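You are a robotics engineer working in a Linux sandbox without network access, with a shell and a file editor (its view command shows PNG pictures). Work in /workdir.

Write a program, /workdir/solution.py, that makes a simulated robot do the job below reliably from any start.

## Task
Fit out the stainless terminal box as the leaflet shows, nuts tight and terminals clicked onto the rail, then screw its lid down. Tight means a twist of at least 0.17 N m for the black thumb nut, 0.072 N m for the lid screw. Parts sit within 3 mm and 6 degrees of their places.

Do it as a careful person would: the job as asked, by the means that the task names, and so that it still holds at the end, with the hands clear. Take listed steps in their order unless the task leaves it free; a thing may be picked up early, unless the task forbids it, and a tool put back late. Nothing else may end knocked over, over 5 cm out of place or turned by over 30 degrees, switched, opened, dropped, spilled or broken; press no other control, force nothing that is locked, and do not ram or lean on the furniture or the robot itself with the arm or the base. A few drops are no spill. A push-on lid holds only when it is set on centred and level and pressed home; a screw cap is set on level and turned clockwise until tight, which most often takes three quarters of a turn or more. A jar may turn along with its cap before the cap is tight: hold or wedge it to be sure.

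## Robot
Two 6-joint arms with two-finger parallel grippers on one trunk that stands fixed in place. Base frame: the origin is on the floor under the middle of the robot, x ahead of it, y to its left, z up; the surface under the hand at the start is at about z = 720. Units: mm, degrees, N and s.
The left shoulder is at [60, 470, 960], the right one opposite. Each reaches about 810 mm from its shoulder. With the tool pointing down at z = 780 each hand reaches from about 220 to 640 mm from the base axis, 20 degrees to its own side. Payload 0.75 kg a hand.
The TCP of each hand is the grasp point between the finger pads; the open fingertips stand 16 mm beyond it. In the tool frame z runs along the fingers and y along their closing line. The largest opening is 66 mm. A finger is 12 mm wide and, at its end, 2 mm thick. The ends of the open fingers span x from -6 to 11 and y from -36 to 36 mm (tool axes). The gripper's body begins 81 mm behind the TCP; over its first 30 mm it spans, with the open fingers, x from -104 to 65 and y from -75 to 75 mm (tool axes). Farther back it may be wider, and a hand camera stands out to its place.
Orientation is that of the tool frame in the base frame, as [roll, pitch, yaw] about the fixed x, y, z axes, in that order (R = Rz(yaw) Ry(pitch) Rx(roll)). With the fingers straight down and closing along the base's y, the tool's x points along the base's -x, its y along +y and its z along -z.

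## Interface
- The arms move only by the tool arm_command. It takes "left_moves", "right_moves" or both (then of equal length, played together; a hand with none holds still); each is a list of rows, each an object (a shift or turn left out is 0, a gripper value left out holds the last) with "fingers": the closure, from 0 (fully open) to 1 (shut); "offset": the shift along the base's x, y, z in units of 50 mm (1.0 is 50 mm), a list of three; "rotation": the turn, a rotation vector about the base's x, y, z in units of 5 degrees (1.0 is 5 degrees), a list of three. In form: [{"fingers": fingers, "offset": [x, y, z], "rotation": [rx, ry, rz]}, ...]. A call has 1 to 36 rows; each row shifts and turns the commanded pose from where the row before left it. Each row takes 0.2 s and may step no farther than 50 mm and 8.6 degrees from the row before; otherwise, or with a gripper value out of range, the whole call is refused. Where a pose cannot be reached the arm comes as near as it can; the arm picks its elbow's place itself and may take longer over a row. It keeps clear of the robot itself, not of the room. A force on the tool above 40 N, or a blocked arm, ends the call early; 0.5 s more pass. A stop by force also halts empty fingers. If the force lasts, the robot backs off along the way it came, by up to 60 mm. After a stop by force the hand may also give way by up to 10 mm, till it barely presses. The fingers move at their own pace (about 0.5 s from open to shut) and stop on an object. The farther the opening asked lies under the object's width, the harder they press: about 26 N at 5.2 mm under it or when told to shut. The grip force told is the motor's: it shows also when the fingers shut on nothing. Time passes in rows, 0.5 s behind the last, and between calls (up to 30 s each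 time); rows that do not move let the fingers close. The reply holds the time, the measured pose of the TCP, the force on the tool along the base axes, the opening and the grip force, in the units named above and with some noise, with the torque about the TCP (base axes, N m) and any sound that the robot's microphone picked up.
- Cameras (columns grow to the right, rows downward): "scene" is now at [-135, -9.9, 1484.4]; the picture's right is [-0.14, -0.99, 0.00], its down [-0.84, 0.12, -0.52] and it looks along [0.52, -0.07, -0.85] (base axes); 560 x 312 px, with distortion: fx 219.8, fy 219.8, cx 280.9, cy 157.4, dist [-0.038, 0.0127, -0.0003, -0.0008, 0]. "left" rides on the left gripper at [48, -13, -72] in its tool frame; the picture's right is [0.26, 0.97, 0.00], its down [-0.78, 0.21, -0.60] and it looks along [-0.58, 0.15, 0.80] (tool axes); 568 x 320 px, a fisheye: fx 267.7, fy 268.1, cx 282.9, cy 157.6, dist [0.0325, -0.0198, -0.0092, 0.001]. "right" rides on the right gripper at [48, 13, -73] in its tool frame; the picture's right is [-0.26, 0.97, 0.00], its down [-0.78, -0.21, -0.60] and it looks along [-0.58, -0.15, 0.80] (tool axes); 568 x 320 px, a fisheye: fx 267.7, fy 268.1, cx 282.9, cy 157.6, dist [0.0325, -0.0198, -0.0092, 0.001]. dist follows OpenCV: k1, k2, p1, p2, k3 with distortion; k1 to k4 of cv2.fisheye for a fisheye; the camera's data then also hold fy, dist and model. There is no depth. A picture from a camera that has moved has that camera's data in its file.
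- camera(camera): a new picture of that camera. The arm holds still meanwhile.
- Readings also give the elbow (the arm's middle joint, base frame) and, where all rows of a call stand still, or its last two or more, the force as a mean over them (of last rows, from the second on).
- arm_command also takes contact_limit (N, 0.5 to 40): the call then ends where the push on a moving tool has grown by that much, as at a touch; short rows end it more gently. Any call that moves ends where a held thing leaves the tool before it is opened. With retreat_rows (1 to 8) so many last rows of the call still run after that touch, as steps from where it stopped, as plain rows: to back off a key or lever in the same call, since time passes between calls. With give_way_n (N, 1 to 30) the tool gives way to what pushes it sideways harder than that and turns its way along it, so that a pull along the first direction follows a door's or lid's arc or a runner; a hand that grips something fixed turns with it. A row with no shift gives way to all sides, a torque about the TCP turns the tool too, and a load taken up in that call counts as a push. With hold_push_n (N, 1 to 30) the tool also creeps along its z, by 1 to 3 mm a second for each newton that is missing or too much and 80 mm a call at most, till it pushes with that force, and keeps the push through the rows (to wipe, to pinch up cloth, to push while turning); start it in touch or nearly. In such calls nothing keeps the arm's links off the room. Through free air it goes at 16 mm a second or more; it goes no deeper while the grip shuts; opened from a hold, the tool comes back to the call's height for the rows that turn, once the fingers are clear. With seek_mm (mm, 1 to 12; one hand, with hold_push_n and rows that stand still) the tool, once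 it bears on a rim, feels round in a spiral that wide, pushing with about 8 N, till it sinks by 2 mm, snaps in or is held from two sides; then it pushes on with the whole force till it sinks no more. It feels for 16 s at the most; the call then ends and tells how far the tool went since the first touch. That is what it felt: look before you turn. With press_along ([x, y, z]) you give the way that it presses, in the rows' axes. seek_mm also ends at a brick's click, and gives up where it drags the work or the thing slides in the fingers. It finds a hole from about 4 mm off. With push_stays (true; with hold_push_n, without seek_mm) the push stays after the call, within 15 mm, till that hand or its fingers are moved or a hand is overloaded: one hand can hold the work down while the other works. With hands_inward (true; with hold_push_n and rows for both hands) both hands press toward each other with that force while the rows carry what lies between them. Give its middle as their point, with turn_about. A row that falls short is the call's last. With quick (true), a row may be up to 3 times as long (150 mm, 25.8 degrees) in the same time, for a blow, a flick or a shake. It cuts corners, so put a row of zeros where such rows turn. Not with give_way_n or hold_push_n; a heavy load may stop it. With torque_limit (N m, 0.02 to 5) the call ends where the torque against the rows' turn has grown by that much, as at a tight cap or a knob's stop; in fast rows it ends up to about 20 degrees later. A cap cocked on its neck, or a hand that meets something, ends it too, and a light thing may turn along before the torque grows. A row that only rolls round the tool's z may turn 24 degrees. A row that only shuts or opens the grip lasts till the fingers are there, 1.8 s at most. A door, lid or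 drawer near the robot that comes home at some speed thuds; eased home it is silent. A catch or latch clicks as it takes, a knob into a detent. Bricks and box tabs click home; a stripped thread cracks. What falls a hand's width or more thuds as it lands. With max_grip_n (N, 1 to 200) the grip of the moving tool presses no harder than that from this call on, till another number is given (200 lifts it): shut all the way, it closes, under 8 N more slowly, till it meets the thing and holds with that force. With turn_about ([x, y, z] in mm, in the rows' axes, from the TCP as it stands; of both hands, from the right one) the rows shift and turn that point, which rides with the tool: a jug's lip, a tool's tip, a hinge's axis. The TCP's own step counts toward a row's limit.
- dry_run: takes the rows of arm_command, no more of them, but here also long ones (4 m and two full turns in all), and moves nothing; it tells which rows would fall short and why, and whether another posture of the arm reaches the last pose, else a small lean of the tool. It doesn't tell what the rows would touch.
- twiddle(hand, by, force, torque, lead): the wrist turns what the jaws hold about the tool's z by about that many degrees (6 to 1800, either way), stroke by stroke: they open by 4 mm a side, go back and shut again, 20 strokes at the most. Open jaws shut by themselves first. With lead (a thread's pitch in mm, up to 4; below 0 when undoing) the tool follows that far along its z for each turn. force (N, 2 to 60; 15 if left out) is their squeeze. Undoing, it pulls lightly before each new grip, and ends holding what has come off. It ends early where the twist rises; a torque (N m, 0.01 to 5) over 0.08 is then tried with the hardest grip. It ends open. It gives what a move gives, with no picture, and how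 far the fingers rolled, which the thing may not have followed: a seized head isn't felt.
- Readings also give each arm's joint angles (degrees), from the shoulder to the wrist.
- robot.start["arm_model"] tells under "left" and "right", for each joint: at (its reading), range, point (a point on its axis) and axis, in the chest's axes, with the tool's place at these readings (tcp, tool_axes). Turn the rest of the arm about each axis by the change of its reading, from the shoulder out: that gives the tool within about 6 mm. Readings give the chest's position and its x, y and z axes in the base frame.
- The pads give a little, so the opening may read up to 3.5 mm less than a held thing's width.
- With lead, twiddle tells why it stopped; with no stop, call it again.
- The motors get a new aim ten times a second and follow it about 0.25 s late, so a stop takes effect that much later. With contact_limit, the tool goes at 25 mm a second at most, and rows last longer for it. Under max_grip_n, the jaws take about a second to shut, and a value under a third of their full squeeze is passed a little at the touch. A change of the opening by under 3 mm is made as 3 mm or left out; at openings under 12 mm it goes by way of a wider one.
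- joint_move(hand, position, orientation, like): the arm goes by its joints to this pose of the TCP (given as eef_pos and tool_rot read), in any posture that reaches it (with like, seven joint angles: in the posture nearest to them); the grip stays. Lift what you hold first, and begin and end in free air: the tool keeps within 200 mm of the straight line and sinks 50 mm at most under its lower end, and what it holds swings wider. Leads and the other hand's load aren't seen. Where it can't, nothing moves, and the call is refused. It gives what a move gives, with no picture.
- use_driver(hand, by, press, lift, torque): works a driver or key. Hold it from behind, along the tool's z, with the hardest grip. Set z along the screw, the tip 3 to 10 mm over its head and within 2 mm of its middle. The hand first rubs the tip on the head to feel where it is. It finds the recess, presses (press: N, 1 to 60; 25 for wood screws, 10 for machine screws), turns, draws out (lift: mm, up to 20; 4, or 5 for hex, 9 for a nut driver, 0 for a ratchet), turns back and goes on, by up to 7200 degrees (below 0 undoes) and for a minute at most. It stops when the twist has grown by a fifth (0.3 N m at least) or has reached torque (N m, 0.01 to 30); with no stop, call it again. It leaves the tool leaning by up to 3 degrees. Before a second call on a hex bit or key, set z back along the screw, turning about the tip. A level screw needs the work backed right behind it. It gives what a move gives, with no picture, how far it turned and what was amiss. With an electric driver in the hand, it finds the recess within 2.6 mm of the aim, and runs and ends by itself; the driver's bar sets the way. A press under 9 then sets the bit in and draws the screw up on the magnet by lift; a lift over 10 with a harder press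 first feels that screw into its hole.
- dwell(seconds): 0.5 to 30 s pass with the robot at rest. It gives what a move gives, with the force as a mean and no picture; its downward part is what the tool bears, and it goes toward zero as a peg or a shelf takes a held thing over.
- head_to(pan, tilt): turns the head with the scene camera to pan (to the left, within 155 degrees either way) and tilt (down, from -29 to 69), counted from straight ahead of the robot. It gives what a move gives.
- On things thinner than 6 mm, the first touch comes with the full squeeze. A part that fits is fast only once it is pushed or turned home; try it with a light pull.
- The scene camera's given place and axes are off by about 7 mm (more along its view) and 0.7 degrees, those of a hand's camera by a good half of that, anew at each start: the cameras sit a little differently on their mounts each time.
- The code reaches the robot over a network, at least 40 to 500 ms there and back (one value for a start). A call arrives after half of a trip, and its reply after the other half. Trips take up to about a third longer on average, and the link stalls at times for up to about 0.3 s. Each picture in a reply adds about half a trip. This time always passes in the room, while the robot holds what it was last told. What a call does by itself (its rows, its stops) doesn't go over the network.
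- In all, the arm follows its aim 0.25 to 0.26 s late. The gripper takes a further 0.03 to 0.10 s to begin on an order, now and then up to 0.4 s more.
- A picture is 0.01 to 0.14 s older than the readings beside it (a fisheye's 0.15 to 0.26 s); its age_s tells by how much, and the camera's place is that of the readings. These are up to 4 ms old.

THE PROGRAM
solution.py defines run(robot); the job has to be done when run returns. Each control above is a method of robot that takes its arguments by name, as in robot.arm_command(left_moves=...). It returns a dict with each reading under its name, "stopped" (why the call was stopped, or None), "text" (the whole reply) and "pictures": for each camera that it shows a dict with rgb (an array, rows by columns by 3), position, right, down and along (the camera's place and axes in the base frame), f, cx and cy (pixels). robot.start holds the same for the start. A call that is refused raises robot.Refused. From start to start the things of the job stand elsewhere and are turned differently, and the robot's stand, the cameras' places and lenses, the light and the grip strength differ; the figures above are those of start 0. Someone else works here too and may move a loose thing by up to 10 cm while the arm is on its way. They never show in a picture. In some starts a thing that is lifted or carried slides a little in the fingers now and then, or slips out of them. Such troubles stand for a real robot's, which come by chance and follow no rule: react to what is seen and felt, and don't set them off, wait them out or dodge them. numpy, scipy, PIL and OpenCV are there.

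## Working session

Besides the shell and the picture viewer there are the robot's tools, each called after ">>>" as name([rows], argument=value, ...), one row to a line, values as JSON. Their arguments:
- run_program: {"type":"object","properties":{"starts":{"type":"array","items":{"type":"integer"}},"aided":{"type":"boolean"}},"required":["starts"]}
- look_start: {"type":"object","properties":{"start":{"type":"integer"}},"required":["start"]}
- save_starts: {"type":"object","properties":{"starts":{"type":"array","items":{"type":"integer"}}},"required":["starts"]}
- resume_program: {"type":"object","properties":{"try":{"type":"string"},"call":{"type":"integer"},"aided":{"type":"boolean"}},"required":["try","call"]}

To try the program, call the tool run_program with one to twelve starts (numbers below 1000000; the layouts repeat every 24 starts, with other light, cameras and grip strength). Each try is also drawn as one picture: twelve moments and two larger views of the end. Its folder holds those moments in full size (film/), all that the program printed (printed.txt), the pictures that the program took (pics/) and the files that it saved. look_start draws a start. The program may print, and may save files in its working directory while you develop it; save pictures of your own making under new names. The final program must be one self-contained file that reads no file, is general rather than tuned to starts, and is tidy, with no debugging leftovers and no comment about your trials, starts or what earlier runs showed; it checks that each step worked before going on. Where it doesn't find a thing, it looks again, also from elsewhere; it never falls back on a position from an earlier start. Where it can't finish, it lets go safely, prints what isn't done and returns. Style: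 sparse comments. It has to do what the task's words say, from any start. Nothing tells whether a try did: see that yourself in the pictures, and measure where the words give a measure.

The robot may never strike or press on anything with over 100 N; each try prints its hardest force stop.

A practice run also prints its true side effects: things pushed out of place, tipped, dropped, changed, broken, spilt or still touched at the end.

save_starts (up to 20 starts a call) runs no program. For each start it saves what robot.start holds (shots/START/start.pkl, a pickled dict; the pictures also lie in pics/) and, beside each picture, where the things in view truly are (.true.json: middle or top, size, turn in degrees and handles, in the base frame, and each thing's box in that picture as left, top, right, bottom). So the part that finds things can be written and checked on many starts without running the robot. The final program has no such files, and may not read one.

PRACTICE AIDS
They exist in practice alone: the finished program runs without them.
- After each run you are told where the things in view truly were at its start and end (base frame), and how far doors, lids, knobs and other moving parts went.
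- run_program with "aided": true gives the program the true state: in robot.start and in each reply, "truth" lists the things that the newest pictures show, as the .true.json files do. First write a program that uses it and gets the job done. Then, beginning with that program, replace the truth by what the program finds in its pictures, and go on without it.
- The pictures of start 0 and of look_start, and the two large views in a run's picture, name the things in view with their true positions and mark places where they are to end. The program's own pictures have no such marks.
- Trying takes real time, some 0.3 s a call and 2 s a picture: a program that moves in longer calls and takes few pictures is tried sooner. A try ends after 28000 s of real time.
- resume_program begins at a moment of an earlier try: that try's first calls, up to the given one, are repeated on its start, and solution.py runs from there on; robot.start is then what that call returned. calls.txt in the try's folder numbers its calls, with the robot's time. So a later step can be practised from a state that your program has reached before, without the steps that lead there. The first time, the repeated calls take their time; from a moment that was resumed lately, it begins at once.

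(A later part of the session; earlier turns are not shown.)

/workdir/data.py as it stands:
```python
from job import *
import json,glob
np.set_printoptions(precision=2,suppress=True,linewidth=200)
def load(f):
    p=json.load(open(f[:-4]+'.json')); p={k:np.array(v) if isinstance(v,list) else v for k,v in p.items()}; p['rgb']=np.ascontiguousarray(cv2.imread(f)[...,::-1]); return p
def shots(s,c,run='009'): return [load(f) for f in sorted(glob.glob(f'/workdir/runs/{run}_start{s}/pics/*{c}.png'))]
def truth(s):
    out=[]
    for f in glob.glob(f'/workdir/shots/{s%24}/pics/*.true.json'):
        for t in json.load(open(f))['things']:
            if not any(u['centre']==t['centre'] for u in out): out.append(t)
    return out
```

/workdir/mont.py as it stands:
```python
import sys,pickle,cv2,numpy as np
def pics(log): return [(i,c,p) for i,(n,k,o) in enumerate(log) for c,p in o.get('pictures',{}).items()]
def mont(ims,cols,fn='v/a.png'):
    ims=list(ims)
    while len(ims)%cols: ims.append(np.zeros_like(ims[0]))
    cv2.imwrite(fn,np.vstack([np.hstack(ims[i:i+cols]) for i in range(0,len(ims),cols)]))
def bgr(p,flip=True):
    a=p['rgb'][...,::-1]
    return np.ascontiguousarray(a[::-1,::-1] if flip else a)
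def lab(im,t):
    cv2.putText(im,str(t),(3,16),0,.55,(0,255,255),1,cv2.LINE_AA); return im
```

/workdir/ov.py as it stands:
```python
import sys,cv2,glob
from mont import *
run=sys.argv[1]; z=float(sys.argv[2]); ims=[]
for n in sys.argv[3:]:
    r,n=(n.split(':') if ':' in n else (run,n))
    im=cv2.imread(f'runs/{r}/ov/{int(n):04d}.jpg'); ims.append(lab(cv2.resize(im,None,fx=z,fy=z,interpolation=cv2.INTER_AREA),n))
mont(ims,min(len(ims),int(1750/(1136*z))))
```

```bash
cd /workdir/runs && cat 012_start3/log.txt | cut -c1-170 | head -30; echo; sed -n '/surveyed/,/Traceback/p' 012_start6/log.txt | cut -c1-200
```

```text
7 22   go l [-46 34 55 24 81 128] [-2.1 -0.2 -0.8 0.1 -0.2 -0.2]
8 22   look l 1.5s fing 0.94/4/167 box 0.71/4/592 
9 27   go l [-45 42 54 12 102 78] [0.7 -0.2 1.3 -0.2 0.2 0.1]
10 27   look l 0.2s fing 0.97/0/167 box 0.83/12/621 
11 31   go l [-55 48 39 16 114 20] [1.2 -0.5 -0.7 -0.1 0.1 -0.0]
12 31   look l 0.2s fing 0.98/0/168 box 0.71/19/852 
14 41   go r [47 43 39 27 86 92] [-2.1 2.5 0.6 -0.1 0.1 0.2]
15 41   look r 1.6s fing 0.94/10/169 box 0.64/16/662 
16 48   go r [53 46 43 13 81 1] [2.3 -4.2 -1.7 -0.1 0.1 -0.2]
17 48   look r 0.2s fing 0.99/1/170 box! 0.59/14/709 
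18 52   go r [53 37 71 -8 69 -68] [-0.9 0.5 -1.8 -0.1 0.0 -0.2]
19 52   look r 0.6s fing 0.90/1/170 box! 0.59/9/722 
20 56   go r [55 28 79 -8 59 -123] [0.1 0.3 -0.4 0.1 0.3 0.4]
21 56   look r 0.4s fing 0.99/1/170 box! 0.59/11/556 
22 60   go r [64 57 36 -29 47 -143] [-2.0 0.5 -0.2 -0.2 -0.2 0.2]
23 60   look r 0.4s fing 0.99/1/170 box 0.82/17/383 
24 64   go r [53 33 95 -58 28 -103] [1.5 -0.4 0.9 0.1 -0.2 -0.2]
25 64   look r 0.6s fing 0.99/1/170 box! 0.54/1/766 
27 76   go r [50 28 84 55 35 107] [-3.2 0.6 -1.0 -0.1 0.3 0.8]
28 76   look r 0.2s fing 0.83/1/170 box! 0.49/11/623 
28 76 TROUBLE in calibrate : the right camera does not make out the box
28 76 Traceback (most recent call last):
  File "/workdir/harness.py", line 95, in main
    task(b,n)
    ~~~~^^^^^
  File "/workdir/exp.py", line 79, in first
    if n==3: opening(b,n,lambda b:b.parts[:-2]); plate(b); rail(b); nut(b,1)
             ~~~~~~~^^^^^^^^^^^^^^^^^^^^^^^^^^^
  File "/workdir/exp.py", line 5, in opening
    b.begin(); say('begun',[f1(a.joints.offset) for a in b.arms])

50 179 STATE 50 surveyed
50 179  PICK mounting plate [300 335 730] left cost 1.4 lean 10 w 12 final True square True
52 189   go l [-16 12 136 -17 30 -106] [-1.8 -1.1 0.4 0.2 0.2 -0.2]
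53 189   look l 0.3s fing 1.00/0/170 mount 0.94/6/303 lid 1.00/1/52 
54 191    jaws 23.0 -> 23.2 0.1N
55 192    line [1.6 0.0 -0.5 0.2 -0.5 -0.0]
58 195    settle True [-0.8 -0.1 -0.1 0.2 0.3 0.2]
59 197    line [-0.7 0.6 -1.2 0.0 0.3 -0.0]
60 198    settle True [-0.2 0.3 -0.1 -0.0 0.1 -0.4]
61 199    jaws 0.0 -> 12.7 22.0N
62 200    line [-0.2 -0.4 -0.9 -0.1 -0.3 -0.4]
62 200    FEEL plate w 12.7 g 22.3 F [3.3 -1.2 -6.1] tau [0.04 0.95 -0.92 0.02 -0.78 0.05] lag [0.02 -0.68 0.17 1.10 0.69 -1.50] tip [338.9 343.4 740.6]
63 200   TRUE ing plate [297 338 742] y-77 t0
63 200   look l 0.3s mount 0.88/6/175 lid 1.00/2/59 inhand [-0.3 -0.1 -0.3 0.3 0.3 -0.6]
64 202    line [0.9 0.0 -0.8 -0.0 -0.1 -0.3]
64 202    FEEL plate w 12.7 g 22.1 F [1.9 -1.1 -7.2] tau [-0.07 1.56 -0.07 0.03 -0.51 0.03] lag [-0.08 -0.78 0.15 0.51 0.31 -0.87] tip [338.8 343.2 749.8]
65 202   TRUE ing plate [297 338 751] y-77 t0
65 202   look l 0.2s mount 0.87/5/177 lid 1.00/1/67 inhand [0.2 -0.2 -0.4 0.5 0.2 -0.5]
66 204    line [1.9 0.5 -0.6 0.1 -0.3 -0.2]
66 204    FEEL plate w 12.7 g 21.7 F [1.5 -0.4 -6.3] tau [0.06 1.45 0.15 0.08 -0.41 0.03] lag [-0.11 -0.74 -0.19 0.19 0.51 -0.61] tip [339.5 343.4 759.1]
67 204   TRUE ing plate [297 338 760] y-77 t1
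67 204   look l 0.2s mount 0.84/3/173 lid 1.00/0/78 inhand [0.6 -0.2 -0.3 0.4 -0.1 -0.3]
68 206    line [1.4 0.8 -0.9 0.2 -0.1 -0.1]
69 211   go l [-42 55 46 -4 70 -131] [0.2 -0.1 5.1 -0.4 -0.5 -0.2]
69 211    FEEL over w 12.7 g 21.5 F [0.8 -0.8 -0.5] tau [-0.06 0.18 -0.10 0.10 -0.18 0.04] lag [0.01 0.65 -0.50 -0.29 0.36 0.07] tip [504.7 46.0 819.0]
70 211   TRUE ing plate [465 50 817] y-90 t5
70 211   look l 0.6s box 0.61/1/124 mount 0.88/3/172 lid 0.96/3/48 green 0.95/11/64 grey ! 0.46/10/121 thumb 0.99/5/45 lid s 0.67/5/48 inhand [0.3 -0.2 -0.3 0.5 0.1 -0.4]
70 211 STATE 70 plate offered
71 214    line [0.1 -0.2 -3.3 0.0 -0.1 -0.3]
76 219    settle False [-2.0 1.5 -3.9 0.2 0.4 -0.1]
77 219   TRUE ing plate [462 52 763] y-90 t4
77 219   look l 0.3s box 0.80/13/72 mount 0.92/3/173 lid s 0.70/2/54 inhand [0.1 -0.3 -0.4 0.5 0.2 -0.5]
78 221    line [-0.7 1.3 1.3 0.1 0.3 -0.0]
83 225    settle True [0.3 -0.0 -1.2 -0.2 -0.0 0.1]
84 226    line [1.5 -1.0 4.0 -0.5 -0.4 0.1]
84 226   lower to 6.0: False h 9.7 [1.6 -1.3 9.7 -0.5 -0.4 0.1]
85 232   wiggle (2.5, 2.0): h 3.8 [-1.3 1.5 3.8 0.4 0.4 0.5]
85 232   lower to 6.0: True h 3.8 [-1.3 1.5 3.8 0.4 0.4 0.5]
86 233    line [-0.0 0.3 1.2 0.0 0.1 0.3]
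87 234    line [0.5 -0.1 3.3 -0.2 -0.2 0.3]
88 235    line [0.1 -0.1 2.3 -0.1 -0.1 0.2]
89 236    line [-0.1 0.2 0.7 -0.0 -0.1 0.2]
89 236   lower to -4.0: True h -4.8 [-0.1 0.1 -4.8 -0.0 -0.1 0.2]
90 236   TRUE ing plate [464 50 747] y-90 t5
90 236   look l 0.3s box 0.74/14/36 mount 0.89/21/177 lid s 0.67/1/50 inhand [0.1 -0.3 -0.1 0.8 0.2 -0.4]
91 238    jaws 17.0 -> 16.7 0.1N
92 240    line [-1.2 -0.8 -2.9 0.1 0.3 -0.1]
93 240   TRUE ing plate [465 50 739] y-90 t0
93 240   look l 0.4s box 0.80/17/177 mount 0.93/2/181 lid 0.88/3/24 green 0.95/2/80 grey ! 0.38/1/99 thumb 1.00/0/18 lid s 0.66/0/49 -grey terminal 
93 240 STATE 93 plate in
93 240 TROUBLE in fetch : no rail within reach
93 240 Traceback (most recent call last):
```

```bash
cd /workdir/runs && sed -n '/lid on/,/Traceback/p' 012_start10/log.txt | cut -c1-230; echo; sed -n '/rail in/,/Traceback/p' 012_start11/log.txt | cut -c1-230
```

```text
68 174 STATE 68 lid on
68 174  PICK lid screw [473 200 723] left cost 7.0 lean -43 w 8 final True square True
70 195   go l [-13 57 65 -40 80 129] [1.7 -1.4 0.2 0.0 0.0 -0.0]
71 195   TRUE nless lid [466 49 804] y-90 t0
71 195   look l 0.7s fing 0.93/0/168 lid s 0.70/4/48 box 0.88/10/155 mount 0.95/2/146 lid 0.60/8/114 white 0.91/2/25 
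72 198    jaws 19.0 -> 18.5 0.1N
73 199    line [1.7 -0.4 -0.9 -0.0 -0.7 0.1]
74 200    settle True [1.1 -0.2 1.7 0.1 -0.2 -0.1]
75 202    line [0.3 -0.8 0.4 0.2 -0.3 -0.2]
75 202    settle True [0.3 -0.8 0.4 0.2 -0.3 -0.2]
76 203    jaws 0.0 -> 7.8 33.0N
77 204    line [-0.4 -0.1 1.5 -0.2 0.3 -0.2]
79 215   go l [-25 31 100 -60 23 -96] [-1.8 1.2 -1.4 -0.0 0.3 -0.1]
80 215   TRUE nless lid [466 49 804] y-90 t0
80 215   look l 0.5s lid s 0.83/5/24 lid 0.93/23/245 mount! 0.40/0/23 rail 0.91/0/68 thumb 0.96/0/20 inhand [-1.9 -0.0 -0.3 0.4 -0.5 0.1]
80 215 STATE 80 screw offered
81 217    line [6.1 -0.5 3.4 0.2 -1.1 0.0]
86 222    settle False [0.5 -0.6 1.8 0.1 0.8 -0.3]
87 222   TRUE nless lid [466 49 804] y-90 t0
87 222   look l 0.5s lid s 0.79/1/22 lid 0.93/8/238 mount 0.91/0/16 rail 0.91/0/52 inhand [-2.3 0.1 0.3 1.1 -1.6 0.4]
88 224    line [-0.6 0.5 -1.4 0.0 0.1 0.1]
93 229    settle False [1.0 0.0 0.4 -0.1 -0.3 -0.1]
94 230    line [0.9 -0.5 1.7 -0.3 -0.2 -0.0]
95 231    line [0.4 -0.4 2.1 -0.2 -0.1 -0.1]
95 231   lower to 8.5: True h 9.1 [0.3 -0.4 9.1 -0.2 -0.1 -0.1]
96 232    line [0.7 -1.4 3.0 -0.5 -0.2 -0.2]
96 232   lower to 0.0: False h 9.3 [0.7 -1.5 9.3 -0.5 -0.2 -0.2]
96 232    FEEL before w 7.8 g 33.1 F [-1.3 1.3 4.5] tau [0.18 -2.20 -0.86 -0.12 0.16 0.01] lag [-0.32 1.02 0.69 0.36 -0.45 -0.23] tip [524.2 158.9 812.8]
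97 233    FEEL pressed w 7.8 g 32.6 F [-1.5 -0.4 8.3] tau [-0.50 -4.45 -2.40 -0.56 0.29 -0.10] lag [-0.02 1.53 1.13 0.46 -0.19 0.35] tip [524.2 158.9 812.4]
98 233   TRUE nless lid [466 49 804] y-90 t0
98 233   look l 0.3s lid s 0.71/1/22 lid 0.90/7/242 rail 0.94/0/54 inhand [-2.5 0.1 0.7 1.8 -2.3 0.6]
99 236    FEEL turned w 7.8 g 33.3 F [-4.0 -0.1 3.9] tau [-1.13 -1.64 -0.00 -0.40 0.81 -0.09] lag [0.52 1.01 0.24 0.71 -0.01 0.14] tip [522.7 157.4 808.7]
100 238    FEEL turned w 7.8 g 32.6 F [-7.8 1.2 0.8] tau [-1.71 0.66 1.69 -0.07 1.47 -0.06] lag [0.12 0.81 0.40 0.47 0.09 0.43] tip [520.2 157.1 801.8]
101 238   TRUE nless lid [465 50 804] y-90 t0
101 238   look l 0.2s box 1.00/2/22 lid s 0.67/0/22 lid 0.71/9/131 mount 0.95/2/78 rail 0.86/1/40 inhand [-2.7 0.2 1.0 2.2 -2.8 0.8]
102 240    FEEL pulled w 7.8 g 33.5 F [1.2 -0.3 -3.0] tau [0.19 1.51 0.52 0.42 -0.34 0.02] lag [-0.24 -0.70 -0.17 0.38 -0.13 -0.21] tip [524.8 152.4 817.9]
103 240   TRUE nless lid [466 49 804] y-90 t0
103 240   look l 0.3s box 0.94/12/55 lid s 0.52/1/22 lid 0.66/5/153 mount 0.96/1/55 rail 0.90/1/57 white 0.95/1/24 inhand [-2.8 0.2 1.2 2.2 -3.1 0.9]
104 242    FEEL pressed w 7.8 g 32.5 F [-7.1 2.1 1.5] tau [-1.20 0.19 1.40 0.01 1.51 0.03] lag [-0.02 0.93 0.59 0.47 -0.44 -0.10] tip [522.3 156.6 808.7]
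105 243    jaws 16.0 -> 16.0 0.0N
106 245    line [2.2 1.2 3.1 -0.3 -0.1 0.2]
107 245   TRUE nless lid [466 49 804] y-90 t0
107 245   look l 0.3s box 0.57/1/129 lid s! 0.38/2/39 lid 0.59/13/186 mount 0.85/0/113 rail 0.86/0/87 
107 245 STATE 107 started
107 245 STROKE left 0.8 -354 -534 lean 0
108 250   go l [-33 48 56 -1 73 -129] [-0.3 -0.6 1.9 -0.5 0.1 -0.1]
109 250   TRUE nless lid [466 49 804] y-90 t0
109 250   look l 0.3s box 0.91/1/21 lid s! 0.31/1/40 lid 0.89/5/150 rail 0.97/1/46 
110 253    line [0.4 -0.1 -0.3 -0.1 0.3 -0.0]
110 253    settle True [0.4 -0.1 -0.3 -0.1 0.3 -0.0]
111 254    jaws 0.0 -> 2.6 32.7N
111 254    FEEL shut 0 w 2.6 g 32.7 F [5.1 -3.4 6.5] tau [-0.07 -4.41 -3.56 -0.11 -1.13 0.07] lag [-0.05 0.73 0.72 0.05 0.01 0.05] tip [524.3 161.8 796.7]
112 255    FEEL turn 24 w 2.6 g 33.0 F [-7.0 5.0 1.2] tau [0.20 0.54 2.09 0.04 1.67 -0.05] lag [-0.02 0.26 0.59 0.02 -0.31 0.43] tip [525.5 159.9 797.4]
113 257    FEEL turn 48 w 2.6 g 33.3 F [-6.8 4.8 -0.2] tau [0.17 1.28 2.39 -0.01 1.62 -0.05] lag [-0.01 0.28 0.88 -0.01 -0.63 0.48] tip [525.7 159.6 799.0]
114 258    FEEL turn 72 w 2.6 g 33.5 F [-8.0 4.2 2.2] tau [-0.45 0.00 1.86 -0.20 1.73 -0.09] lag [-0.07 0.48 0.39 -0.03 -0.31 0.27] tip [525.3 160.7 798.6]
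115 260    FEEL turn 96 w 2.6 g 32.6 F [-1.1 1.4 1.3] tau [0.36 -0.45 0.14 0.12 0.37 -0.05] lag [-0.45 0.74 -0.02 -0.01 0.15 0.14] tip [525.9 161.4 799.0]
116 262    FEEL turn 120 w 2.6 g 33.0 F [0.9 -0.4 -0.1] tau [0.11 -0.03 -0.20 0.06 -0.15 -0.01] lag [-0.41 0.10 0.56 0.14 0.04 0.05] tip [528.3 158.8 803.9]
117 263    FEEL turn 144 w 2.6 g 32.8 F [2.3 -1.8 0.7] tau [-0.06 -0.84 -1.06 -0.00 -0.61 -0.05] lag [-0.44 -0.00 0.64 0.05 0.05 0.25] tip [523.7 162.7 797.4]
118 265    FEEL turn 168 w 2.6 g 32.3 F [6.5 -4.2 -2.8] tau [0.16 0.43 -1.42 0.06 -1.55 -0.05] lag [-0.45 -0.83 0.60 0.05 -0.08 0.07] tip [523.7 163.0 797.3]
119 266    FEEL turn 180 w 2.6 g 32.8 F [5.4 -3.7 -1.5] tau [0.03 -0.10 -1.43 -0.01 -1.28 -0.04] lag [-0.24 -0.94 0.85 0.28 -0.17 0.04] tip [524.1 162.5 797.4]
121 268    jaws 16.0 -> 15.6 0.1N
121 268 Traceback (most recent call last):

65 169 STATE 65 rail in
65 169  PICK thumb nut [343 -435 734] right cost 1.7 lean -10 w 24 final True square True
67 182   go r [0 12 131 14 41 -127] [-0.3 0.8 0.3 0.3 0.3 -0.5]
68 182   TRUE inal rail [465 0 746] y-91 t0
68 182   look r 1.1s fing 0.99/0/170 thumb 0.87/1/101 drive 0.67/5/138 box 0.73/2/137 green 0.91/0/162 cable 0.68/1/67 white 0.86/1/118 grey  1.00/1/76 grey  0.87/1/97 cable 0.85/6/127 red t 0.94/1/92 lid s 0.60/2/60 
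69 186    jaws 35.0 -> 35.0 0.0N
70 187    line [-1.3 -0.2 -1.1 0.2 0.0 -0.0]
72 190    settle True [-0.5 -0.3 0.8 0.2 -0.3 0.0]
73 191    line [-1.7 -0.8 -0.9 0.0 0.5 -0.0]
75 194    settle True [-1.1 0.4 -1.0 -0.0 0.3 0.2]
76 195    jaws 0.0 -> 22.6 33.2N
77 196    line [-0.1 -0.1 0.9 -0.1 0.0 -0.1]
79 207   go r [47 53 54 -10 72 96] [0.5 2.8 0.0 -0.1 -0.3 0.4]
80 207   TRUE inal rail [465 0 746] y-91 t0 | thumb nut [466 -76 785] y142 t0
80 207   look r 0.5s box 0.75/17/227 thumb 0.55/2/93 rail 0.92/3/96 screw 1.00/1/38 cable 0.83/2/202 inhand [1.2 0.2 -2.7 -0.4 0.4 -0.0]
80 207 STATE 80 nut offered
81 210    line [-2.1 0.1 -0.4 0.0 0.1 -0.1]
86 216    settle False [1.3 1.3 3.4 -0.0 -0.6 0.0]
87 216   TRUE inal rail [465 0 746] y-91 t0 | thumb nut [467 -77 772] y141 t1
87 216   look r 0.5s box 0.67/12/210 thumb! 0.39/0/94 rail 0.93/3/102 screw 1.00/1/29 cable 0.87/3/169 inhand [1.2 0.2 -2.7 -0.4 0.4 -0.0]
88 216   TRUE inal rail [465 0 746] y-91 t0 | thumb nut [467 -77 772] y141 t1
88 216   look r 0.6s box 0.69/11/212 thumb! 0.34/0/94 rail 0.91/2/96 screw 1.00/1/29 cable 0.88/2/163 inhand [1.2 0.2 -2.7 -0.4 0.4 -0.0]
89 220    line [-0.4 2.4 -0.4 0.4 -0.1 0.1]
91 222    settle True [0.1 -0.1 -0.9 -0.4 -0.1 -0.3]
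92 224    line [0.3 1.4 0.8 0.1 -0.2 0.3]
93 225    line [-0.8 0.5 0.2 0.2 0.1 0.3]
94 226    line [0.0 1.2 1.4 0.2 -0.1 -0.0]
95 227    line [-0.0 1.2 1.0 0.3 -0.1 0.0]
96 228    line [-0.3 1.3 0.5 0.2 -0.0 0.1]
97 229    line [-0.2 1.3 2.2 0.1 -0.1 0.0]
98 230    line [-0.2 1.4 3.0 0.1 -0.1 0.0]
98 230   lower to 0.0: False h 9.7 [-0.1 1.5 9.7 0.1 -0.1 0.0]
98 230    FEEL before w 22.6 g 32.9 F [-8.1 -7.4 7.8] tau [0.27 -2.33 1.15 0.22 2.17 -0.07] lag [-0.39 0.93 0.57 -0.16 -0.34 -0.03] tip [464.1 -81.0 756.7]
99 232    FEEL pressed w 22.6 g 33.0 F [-3.9 -4.7 9.5] tau [-0.38 -4.49 -1.10 -0.29 0.96 0.06] lag [0.00 1.43 0.77 0.34 -0.08 0.01] tip [464.1 -80.9 756.6]
100 232   TRUE inal rail [465 0 746] y-90 t0 | thumb nut [465 -77 754] y142 t0
100 232   look r 0.5s box 0.64/10/175 thumb! 0.41/0/94 rail 0.90/10/98 cable 0.80/1/51 inhand [1.2 0.2 -2.7 -0.4 0.4 -0.0]
101 236    FEEL turned w 22.6 g 33.4 F [-4.1 -2.9 7.8] tau [0.58 -3.47 -0.74 -0.13 1.08 -0.13] lag [-0.28 1.77 -0.64 0.20 0.51 0.51] tip [463.2 -81.3 756.4]
102 238    FEEL turned w 22.6 g 32.8 F [-4.5 -4.0 7.6] tau [0.26 -3.22 -0.52 -0.23 1.33 -0.07] lag [-0.25 1.68 -0.33 0.10 0.16 0.37] tip [462.7 -81.3 756.7]
103 238   TRUE inal rail [465 0 746] y-90 t0 | thumb nut [465 -77 754] y83 t0
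103 238   look r 0.5s box 0.53/5/107 thumb 0.55/2/94 rail 0.87/8/95 blue  1.00/1/41 inhand [0.4 0.5 -1.5 -2.0 0.2 0.3]
104 241    FEEL pulled w 22.6 g 33.1 F [8.2 7.7 -9.1] tau [-0.16 3.25 -0.31 0.02 -2.22 0.01] lag [-0.03 -0.76 -1.90 -0.16 1.11 -0.10] tip [462.4 -81.2 757.2]
105 241   TRUE inal rail [465 0 746] y-90 t0 | thumb nut [465 -77 754] y83 t0
105 241   look r 0.4s box 0.82/12/113 thumb 0.60/1/94 rail 0.91/1/92 blue  0.96/3/44 inhand [0.5 0.6 -1.8 -2.2 0.0 0.3]
106 244    FEEL pressed w 22.6 g 33.3 F [5.5 5.6 9.7] tau [0.01 -6.75 -4.49 -0.18 -1.12 0.07] lag [-0.00 1.57 0.43 0.13 -0.05 0.04] tip [462.2 -81.2 756.6]
107 246    jaws 32.0 -> 32.5 0.1N
108 248    line [-0.2 0.8 0.0 0.2 0.0 -0.2]
109 248   TRUE inal rail [465 0 746] y-91 t0 | thumb nut [465 -78 754] y84 t0
109 248   look r 0.5s fing! 0.54/2/167 box 0.87/19/195 thumb! 0.53/0/100 rail 0.96/2/89 blue  0.88/3/69 
109 248 STATE 109 started
109 248 STROKE right 2.0 -300 -420 lean 5
111 260   go r [47 51 58 -5 68 -101] [4.0 0.1 1.9 0.2 -0.4 -0.3]
112 260   TRUE inal rail [465 0 746] y-91 t0 | thumb nut [465 -78 754] y84 t0
112 260   look r 0.6s fing 0.87/0/167 box 0.63/3/311 thumb 0.79/1/89 rail 0.97/7/111 lid 0.87/3/57 grey  0.85/0/163 blue  0.91/3/65 
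113 264    line [-2.1 -0.8 -2.5 0.0 0.1 0.0]
115 266    settle False [-0.7 -0.6 -2.0 0.2 -0.4 -0.2]
116 268    jaws 0.0 -> 22.0 9.9N
116 268    FEEL shut 0 w 22.0 g 9.9 F [2.6 2.6 -1.9] tau [-0.09 0.26 -0.75 0.05 -0.83 0.10] lag [-0.08 -0.54 -0.40 -0.08 0.43 -0.08] tip [462.5 -80.6 757.4]
117 269    FEEL turn 24 w 21.7 g 9.9 F [-4.6 -5.5 2.3] tau [-0.22 0.03 1.52 -0.11 1.40 -0.14] lag [-0.10 1.09 -1.17 0.30 0.89 0.35] tip [462.5 -81.1 757.1]
118 271    FEEL turn 48 w 22.0 g 9.8 F [-7.5 -8.3 2.3] tau [-0.27 0.64 2.45 -0.15 2.09 -0.06] lag [-0.38 0.47 0.05 0.27 -0.35 0.36] tip [462.3 -81.3 756.9]
119 273    FEEL turn 72 w 21.7 g 9.9 F [-7.9 -8.4 1.4] tau [-0.10 1.24 2.72 -0.01 2.18 -0.13] lag [-0.37 0.46 0.09 0.24 -0.47 0.37] tip [462.0 -81.5 757.1]
120 274    FEEL turn 96 w 21.7 g 9.5 F [-7.4 -6.2 2.4] tau [0.55 0.52 2.06 0.05 2.03 -0.10] lag [-0.36 0.42 0.16 0.17 -0.53 0.74] tip [461.8 -81.3 757.0]
121 276    FEEL turn 120 w 21.7 g 10.3 F [5.9 6.7 0.2] tau [0.49 -1.90 -2.61 0.10 -1.88 -0.11] lag [-0.34 -1.23 1.05 0.07 -0.82 0.67] tip [461.7 -81.2 756.7]
123 279    jaws 32.0 -> 31.9 0.0N
123 279 Traceback (most recent call last):
```

```bash
cd /workdir/runs && sed -n '/rail in/,/Traceback/p' 012_start8/log.txt | grep -v TRUE | tail -32 | cut -c1-230; grep TRUE 012_start8/log.txt | tail -3; sed -n '/lid on/,/Traceback/p' 012_start4/log.txt | cut -c1-230; cd ..; python ov.py 012_start10 0.5 80 87 98 101 107 109
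```

```text
97 233    line [0.7 0.5 1.7 -0.0 -0.1 -0.1]
98 234    jaws 59.0 -> 58.8 0.0N
99 236    line [-1.4 0.2 0.5 0.1 -0.5 0.4]
99 236  PICK green terminal [382 -301 737] right cost 1.4 lean 20 w 48 final True square True
101 248   go r [12 20 124 38 38 80] [-0.4 -2.1 -0.7 0.2 -0.0 -0.4]
102 248   look r 1.0s fing 0.99/2/169 green 0.82/2/118 drive! 0.53/0/38 screw 0.97/1/45 grey  0.87/1/85 red t 0.93/1/129 grey  0.78/1/140 green 1.00/1/26 lid s 0.69/1/53 
103 250    jaws 59.0 -> 58.8 0.0N
104 252    line [-0.3 -1.7 -1.6 0.2 0.4 -0.2]
106 253    settle True [0.6 -0.3 0.2 0.6 0.0 0.1]
107 255    line [-1.4 0.5 -0.6 0.3 0.0 0.1]
108 256    settle True [0.6 -0.4 0.2 -0.1 -0.5 0.2]
109 257    jaws 0.0 -> 47.0 28.9N
110 258    line [-1.6 -0.5 -0.6 0.1 0.0 -0.2]
111 264   go r [43 56 51 20 62 132] [-0.8 2.6 1.3 0.1 -0.4 0.1]
112 264   look r 0.4s box 0.77/3/234 green 0.92/1/137 rail 0.89/2/299 inhand [0.6 0.1 -0.3 0.2 0.2 0.1]
112 264 STATE 112 terminal offered
113 267    line [2.7 1.2 12.2 1.0 -0.8 -0.4]
118 271    settle False [2.9 2.5 8.9 2.0 0.8 0.1]
119 271   look r 0.3s box 0.87/4/191 green 0.88/1/144 rail! 0.81/40/313 inhand [0.7 0.1 -0.5 0.0 0.4 -0.0]
120 273    line [2.1 2.8 11.2 1.0 -0.2 -0.1]
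125 277    settle False [2.5 3.4 11.1 0.4 0.2 0.0]
126 278    line [1.7 3.4 2.9 0.5 -0.6 0.1]
126 278   lower to 0.0: False h 19.1 [1.9 3.6 19.1 0.5 -0.6 0.1]
126 278    FEEL on rail w 47.0 g 28.9 F [3.3 2.8 16.4] tau [-0.34 -10.83 -6.60 1.18 -1.37 0.02] lag [0.08 -0.98 1.03 -0.21 0.11 -0.10] tip [469.0 3.9 769.1]
127 278   look r 0.3s box 0.78/3/203 green 0.72/23/142 rail 0.82/21/301 inhand [0.8 0.1 -0.8 0.1 1.1 -0.1]
128 280    FEEL press 4 w 47.4 g 28.8 F [-3.6 -3.9 29.9] tau [0.05 -17.49 -8.36 1.81 -0.07 0.08] lag [-0.01 1.97 0.62 -0.70 0.95 0.08] tip [469.1 3.0 766.0]
129 281    FEEL press 8 w 47.0 g 28.9 F [-7.5 -6.0 24.1] tau [1.05 -13.35 -5.42 1.45 0.79 -0.09] lag [-0.04 0.86 0.27 -0.15 1.02 0.01] tip [468.8 -0.1 760.7]
130 282    FEEL press 12 w 47.4 g 28.7 F [-2.6 -1.1 20.4] tau [0.57 -12.08 -5.91 1.26 -0.31 0.11] lag [-0.21 0.55 0.57 -0.13 1.36 -0.23] tip [466.1 -6.5 743.2]
131 283    FEEL press 16 w 47.4 g 29.5 F [6.5 7.5 25.0] tau [0.04 -17.19 -10.92 1.68 -2.70 0.08] lag [-0.12 1.74 0.94 -0.37 1.89 -0.04] tip [466.3 -6.7 742.6]
132 284    FEEL press 20 w 47.4 g 29.0 F [2.4 4.8 29.2] tau [0.91 -18.98 -10.98 1.87 -2.01 -0.08] lag [-0.29 2.28 1.54 -0.67 2.25 0.08] tip [466.3 -9.2 736.3]
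133 285   TEXT arm_command stopped in row 2 (right hand): the force on the tool passed its limit at 40 N (the readings are from after the stop); the commanded pose is now the measured one stops so far: 1, the hardest at 40 N / sto
133 285 Traceback (most recent call last):
112 264   TRUE inal rail [466 -50 746] y-90 t0 |  terminal [464 5 797] y-90 t0
119 271   TRUE inal rail [466 -49 746] y-90 t1 |  terminal [467 5 774] y-90 t2
127 278   TRUE inal rail [466 -49 746] y-90 t0 |  terminal [467 5 774] y-90 t2
77 227 STATE 77 lid on
77 227  PICK lid screw [340 -267 723] right cost 15.5 lean -6 w 8 final False square True
80 255   go r [34 22 119 7 44 -136] [-1.1 -3.8 -4.0 -0.2 0.9 -0.3]
81 255   TRUE nless lid [465 49 804] y-90 t0
81 255   look r 0.7s fing 0.99/0/167 lid s! 0.39/2/62 box 0.67/7/102 cable 0.89/0/29 blue  0.91/2/186 grey  0.87/1/27 red t 0.98/0/49 grey  0.92/1/155 
81 255 TROUBLE in pick : the lid screw is not where it was
81 255 Traceback (most recent call last):
```

View /workdir/v/a.png

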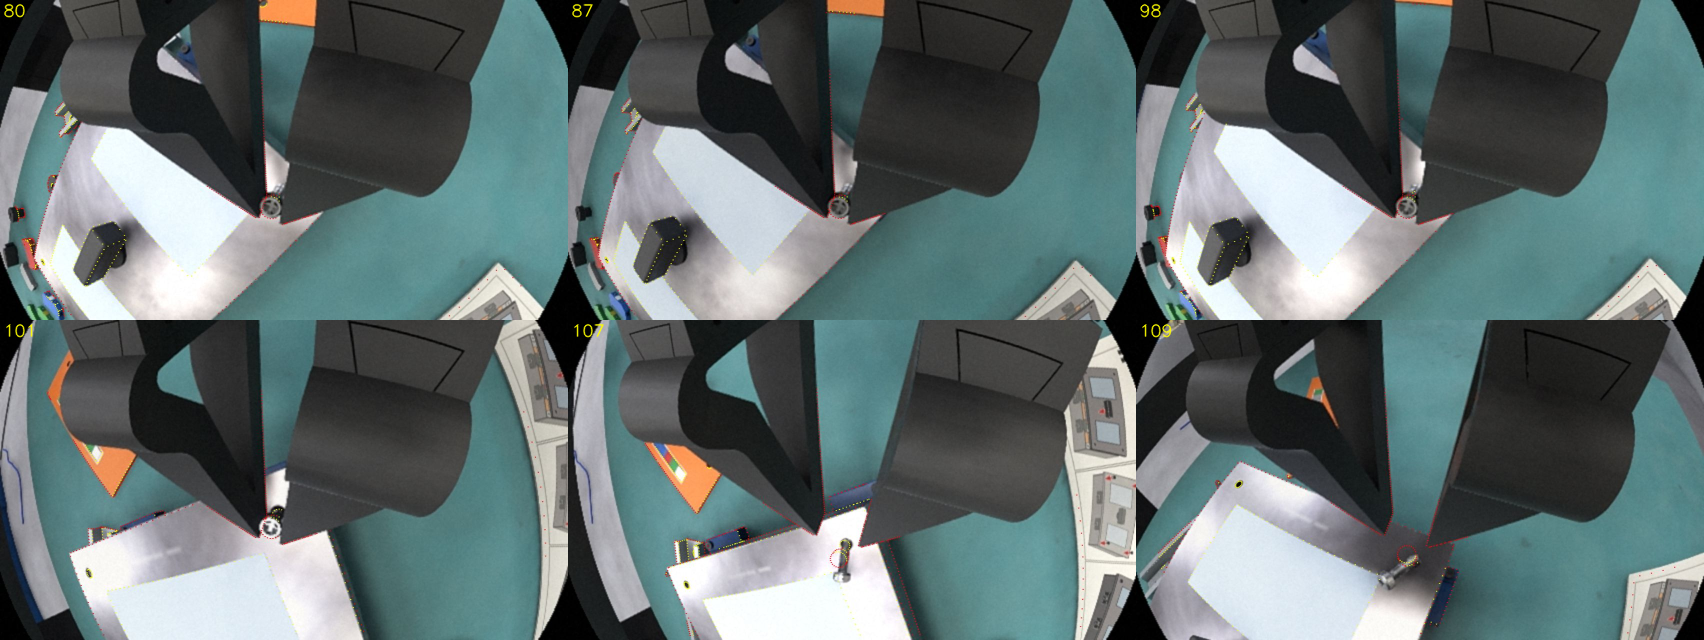

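```bash
cd /workdir && cat > k2.py <<'EOF'
from dev import *
import sys
np.set_printoptions(precision=2,suppress=True,linewidth=200,sign=' ',floatmode='fixed')
R=pickle.load(open(f'runs/{sys.argv[1]}/rec.pkl','rb')); a,b=int(sys.argv[2]),int(sys.argv[3]); last=None
for n,side,q0,aim,q,sag,lag,F,M,w,op,load,k in R:
    if a<=n<=b and last is not None:
        if n==a: print(q,lag.T)
        print(n,k,'da',np.clip(aim-last,-9,9)[:5],'dq',np.clip(q-q0,-9,9)[:5],'lag',(aim-q-sag+lag[:,0]),'b',lag[1:3,0])
    last=aim
EOF
python k2.py 012_start11 79 98; python k2.py 012_start6 69 89;  python k2.py 012_start10 79 96
```

```text
[ 47.68  53.62  53.61 -10.13  72.19  96.21] [[ 0.29  0.08 -0.11 -0.13 -0.09  0.14]
 [ 0.27  0.72  0.36  0.15  0.15  0.26]]
79 45 da [ 9.00  9.00 -9.00 -9.00  9.00] dq [ 9.00  9.00 -9.00 -9.00  9.00] lag [ 0.03  0.37  1.09  0.00 -0.48  0.54] b [ 0.08 -0.11]
81 3 da [-0.18  1.37  0.66  0.10 -1.38] dq [-0.00  1.02  1.43 -0.02 -1.72] lag [-0.13  0.70  0.37  0.07 -0.17  0.26] b [-0.30  0.64]
82 1 da [ 0.29 -0.86 -0.06 -0.55 -0.46] dq [-0.00  0.16 -0.26 -0.39  0.12] lag [ 0.17 -0.32  0.57 -0.09 -0.75  0.51] b [-0.16  0.31]
83 1 da [-0.00  0.16 -0.26 -0.02  0.04] dq [-0.01 -0.03  0.03 -0.10 -0.39] lag [ 0.18 -0.13  0.28 -0.02 -0.32  0.56] b [-0.16  0.31]
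84 1 da [-0.01 -0.03  0.03  0.33  0.35] dq [ 0.00  0.04 -0.04  0.23  0.17] lag [ 0.16 -0.20  0.35  0.08 -0.14  0.57] b [-0.16  0.31]
85 1 da [ 0.00  0.04 -0.04 -0.33 -0.15] dq [-0.02 -0.05 -0.10 -0.16  0.30] lag [ 0.19 -0.11  0.41 -0.09 -0.59  0.60] b [-0.16  0.31]
86 1 da [-0.02 -0.05 -0.10  0.29 -0.03] dq [ 0.03  0.01 -0.59 -0.10  0.21] lag [ 0.13 -0.17  0.91  0.30 -0.83  0.26] b [-0.16  0.31]
89 1 da [-0.42  0.96  0.48  0.42 -0.27] dq [-0.03  0.21  0.70  0.60 -0.92] lag [-0.25  0.52  0.82  0.07 -0.19 -0.03] b [-0.16  0.44]
90 1 da [ 0.33 -0.70 -0.38 -0.66  0.50] dq [ 0.00 -0.03 -0.39 -0.52  1.05] lag [ 0.08 -0.15  0.83 -0.06 -0.75  0.64] b [-0.18  0.45]
91 1 da [ 0.00  0.91 -0.38  0.27 -0.07] dq [-0.01  0.38 -0.13  0.00 -0.16] lag [ 0.09  0.38  0.58  0.21 -0.66  0.29] b [-0.18  0.45]
92 1 da [-0.42 -0.65  0.83  0.32 -0.87] dq [-0.03  0.05  0.31  0.27 -0.90] lag [-0.30 -0.32  1.10  0.26 -0.63  0.15] b [-0.25  0.45]
93 1 da [-0.00  0.93  0.03 -0.02 -0.24] dq [-0.07  0.00  0.53  0.25 -0.43] lag [-0.23  0.61  0.60 -0.01 -0.44  0.76] b [-0.25  0.45]
94 1 da [ 0.28  0.27 -0.70 -0.27 -0.29] dq [ 0.02  0.34 -0.35 -0.12 -0.08] lag [ 0.03  0.53  0.26 -0.16 -0.66  0.45] b [-0.25  0.45]
95 1 da [-0.28  0.16  0.74 -0.01 -0.17] dq [-0.00  0.07  0.26 -0.02 -0.45] lag [-0.25  0.61  0.74 -0.15 -0.38  0.18] b [-0.25  0.45]
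96 1 da [-0.00  0.19 -0.71 -0.01 -0.12] dq [ 0.02  0.36 -0.20 -0.00  0.03] lag [-0.27  0.45  0.23 -0.17 -0.53  0.25] b [-0.25  0.45]
97 1 da [-0.00  0.25  0.74 -0.02 -0.34] dq [ 0.02  0.10 -0.03 -0.06 -0.08] lag [-0.29  0.60  1.00 -0.13 -0.79  0.44] b [-0.25  0.45]
98 1 da [-0.00  0.08  0.00 -0.01 -0.08] dq [ 0.02  0.01 -0.01 -0.03 -0.00] lag [-0.31  0.67  1.02 -0.10 -0.87  0.18] b [-0.25  0.45]
[ -41.69   54.28   46.81   -3.60   69.65 -131.24] [[-0.02  0.12 -0.24 -0.16  0.14  0.17]
 [ 0.16  0.54  0.35  0.29  0.22  0.31]]
69 22 da [-9.00  9.00 -9.00  9.00  9.00] dq [-9.00  9.00 -9.00  9.00  9.00] lag [-0.01  1.57 -0.73 -0.49  0.50  0.24] b [ 0.12 -0.24]
71 7 da [-0.02  4.71  0.58  0.08 -4.85] dq [ 0.04  5.26  0.21 -0.10 -4.57] lag [ 0.01  1.18 -0.66 -0.26  0.37 -0.13] b [ 0.91 -0.24]
72 1 da [-0.03 -1.32  0.36  0.39  0.77] dq [ 0.04 -0.02  0.05  0.37  0.68] lag [-0.06 -0.13 -0.35 -0.25  0.44 -0.11] b [ 0.75 -0.30]
73 1 da [ 0.04 -0.20  0.05 -0.85 -0.60] dq [-0.01  0.01  0.01 -0.80 -0.42] lag [-0.01 -0.34 -0.31 -0.29  0.27  0.02] b [ 0.61 -0.30]
74 1 da [-0.01 -0.15  0.01  0.66  0.37] dq [-0.01 -0.06  0.28  0.59  0.00] lag [-0.01 -0.44 -0.59 -0.23  0.63 -0.40] b [ 0.50 -0.30]
75 1 da [-0.01 -0.25  0.28 -0.47 -0.60] dq [ 0.01 -0.10  0.13 -0.32 -0.19] lag [-0.04 -0.58 -0.44 -0.38  0.22 -0.26] b [ 0.41 -0.30]
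76 1 da [ 0.01 -0.17  0.13  0.39 -0.14] dq [ 0.00 -0.10  0.12  0.03  0.09] lag [-0.03 -0.66 -0.43 -0.02 -0.01  0.12] b [ 0.32 -0.30]
78 1 da [-0.09  1.84 -1.09  0.11  0.88] dq [ 0.06  0.06 -0.77  0.05  0.71] lag [-0.11  1.23 -1.00  0.08  0.34 -0.46] b [ 0.24 -0.30]
79 1 da [ 0.09 -0.00  0.48 -0.63 -0.76] dq [ 0.00  0.01 -0.01 -0.24 -0.73] lag [-0.03  1.23 -0.50 -0.30  0.32  0.16] b [ 0.34 -0.52]
80 1 da [ 0.00  0.07 -0.01  0.42  0.40] dq [-0.00  0.31 -0.07  0.24  0.65] lag [-0.02  0.99 -0.45 -0.13  0.07  0.11] b [ 0.38 -0.52]
81 1 da [-0.00 -0.65 -0.07 -0.40 -0.44] dq [-0.02  0.01 -0.00 -0.22 -0.50] lag [-0.00  0.33 -0.52 -0.31  0.13 -0.24] b [ 0.34 -0.52]
82 1 da [-0.02  0.01 -0.00  0.44  0.11] dq [-0.01  0.01  0.01  0.24  0.16] lag [-0.01  0.33 -0.53 -0.11  0.08  0.11] b [ 0.34 -0.52]
83 1 da [-0.01  0.01  0.01 -0.32 -0.15] dq [ 0.00 -0.02 -0.02 -0.03 -0.19] lag [-0.02  0.36 -0.50 -0.41  0.13 -0.26] b [ 0.34 -0.52]
84 1 da [-0.21  1.29 -0.55  0.48 -0.25] dq [ 0.01  0.12  0.01 -0.02 -0.58] lag [-0.24  1.53 -1.05  0.09  0.46 -0.09] b [ 0.34 -0.52]
85 24 da [ 0.16 -1.28  0.93  0.10  0.51] dq [-0.06  0.57 -0.02  0.29  0.57] lag [-0.03 -0.32 -0.11 -0.10  0.38  0.20] b [ 0.34 -0.52]
86 1 da [-0.00  1.96 -0.87 -0.46 -1.24] dq [ 0.00  0.42 -0.08 -0.13 -0.80] lag [-0.03  1.22 -0.91 -0.44 -0.05  0.44] b [ 0.34 -0.52]
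87 1 da [ 0.00  0.37  0.36 -0.02 -0.37] dq [ 0.01  0.00  0.37 -0.03 -0.73] lag [-0.04  1.59 -0.92 -0.42  0.32  0.42] b [ 0.34 -0.52]
88 1 da [ 0.00  0.06 -0.36  0.16  0.17] dq [-0.03  0.17 -0.05  0.01 -0.01] lag [-0.01  1.47 -1.22 -0.27  0.49  0.37] b [ 0.34 -0.52]
89 1 da [ 0.00  0.00 -0.00 -0.16  0.00] dq [ 0.01  0.16 -0.02  0.01 -0.03] lag [-0.02  1.31 -1.21 -0.44  0.52  0.36] b [ 0.34 -0.52]
[-25.37  30.79 100.24 -60.40  23.48 -95.01] [[ 0.13 -0.19 -0.18 -0.16 -0.03  0.27]
 [ 0.28  0.84  0.72  0.08  0.08  0.20]]
79 47 da [-8.64 -9.00  9.00 -9.00 -9.00] dq [-8.55 -9.00  9.00 -9.00 -9.00] lag [ 0.01  0.70  0.14  0.22 -0.28 -0.10] b [-0.19 -0.18]
81 3 da [ 0.08  1.87 -2.31 -2.84 -0.24] dq [ 0.02  2.05 -1.71 -2.51 -0.63] lag [ 0.06  0.58 -0.39 -0.30  0.20  0.42] b [-0.14 -0.54]
82 1 da [ 0.06 -0.78  0.31  3.21  1.41] dq [ 0.00 -0.01 -0.01  3.51  1.35] lag [ 0.13 -0.19 -0.08 -0.59  0.26  0.89] b [-0.20 -0.08]
83 1 da [ 0.00 -0.01 -0.01 -0.58  0.11] dq [-0.02 -0.01 -0.00 -0.41 -0.09] lag [ 0.14 -0.19 -0.08 -0.77  0.47  0.97] b [-0.20 -0.08]
84 1 da [-0.02 -0.01 -0.00 -0.08  0.08] dq [ 0.02  0.01  0.01  0.00  0.46] lag [ 0.11 -0.21 -0.10 -0.85  0.08  0.83] b [-0.20 -0.08]
85 1 da [ 0.02  0.01  0.01 -0.25 -0.25] dq [-0.02 -0.01 -0.04 -0.72 -0.37] lag [ 0.15 -0.19 -0.04 -0.38  0.20  0.46] b [-0.20 -0.08]
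86 1 da [-0.02 -0.01 -0.04  0.53  0.24] dq [ 0.05 -0.03  0.02 -0.27  0.25] lag [ 0.07 -0.17 -0.10  0.42  0.19 -0.44] b [-0.20 -0.08]
88 1 da [ 0.76  1.10  1.81 -7.20 -0.45] dq [ 0.49  0.40  1.39 -6.70 -0.32] lag [ 0.39  0.56  0.34 -0.22  0.19  0.38] b [-0.20 -0.08]
89 1 da [-0.27 -0.81 -0.53 -0.76 -0.11] dq [ 0.02 -0.01  0.08 -0.82  0.01] lag [ 0.10 -0.24 -0.27 -0.16  0.07  0.17] b [-0.25 -0.19]
90 1 da [ 0.02 -0.01  0.08 -0.34 -0.06] dq [-0.00 -0.01 -0.02  0.08 -0.01] lag [ 0.12 -0.24 -0.17 -0.58  0.03  0.52] b [-0.25 -0.19]
91 1 da [-0.00 -0.01 -0.02  0.01 -0.02] dq [-0.00 -0.02  0.00  0.39 -0.00] lag [ 0.12 -0.23 -0.19 -0.96  0.01  0.80] b [-0.25 -0.19]
92 1 da [-0.00 -0.02  0.00 -0.15 -0.02] dq [ 0.03  0.01 -0.28  0.20  0.02] lag [ 0.09 -0.26  0.09 -1.31 -0.03  1.14] b [-0.25 -0.19]
93 1 da [ 0.03  0.01 -0.28  1.33  0.45] dq [-0.00 -0.01 -0.02 -0.00  0.00] lag [ 0.12 -0.24 -0.17  0.02  0.42 -0.32] b [-0.25 -0.19]
94 1 da [-0.33  1.37  0.68 -1.59 -0.53] dq [ 0.00  0.46  0.06 -1.40 -0.10] lag [-0.21  0.67  0.45 -0.17 -0.02  0.10] b [-0.25 -0.19]
95 1 da [-0.00  0.25  0.01  0.07 -0.10] dq [-0.02  0.15  0.01  0.08 -0.01] lag [-0.19  0.78  0.46 -0.18 -0.11  0.60] b [-0.25 -0.19]
96 1 da [-0.00  0.11  0.00 -0.81 -0.04] dq [ 0.01  0.12 -0.05 -0.91  0.11] lag [-0.20  0.77  0.51 -0.08 -0.27  0.06] b [-0.25 -0.19]
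```

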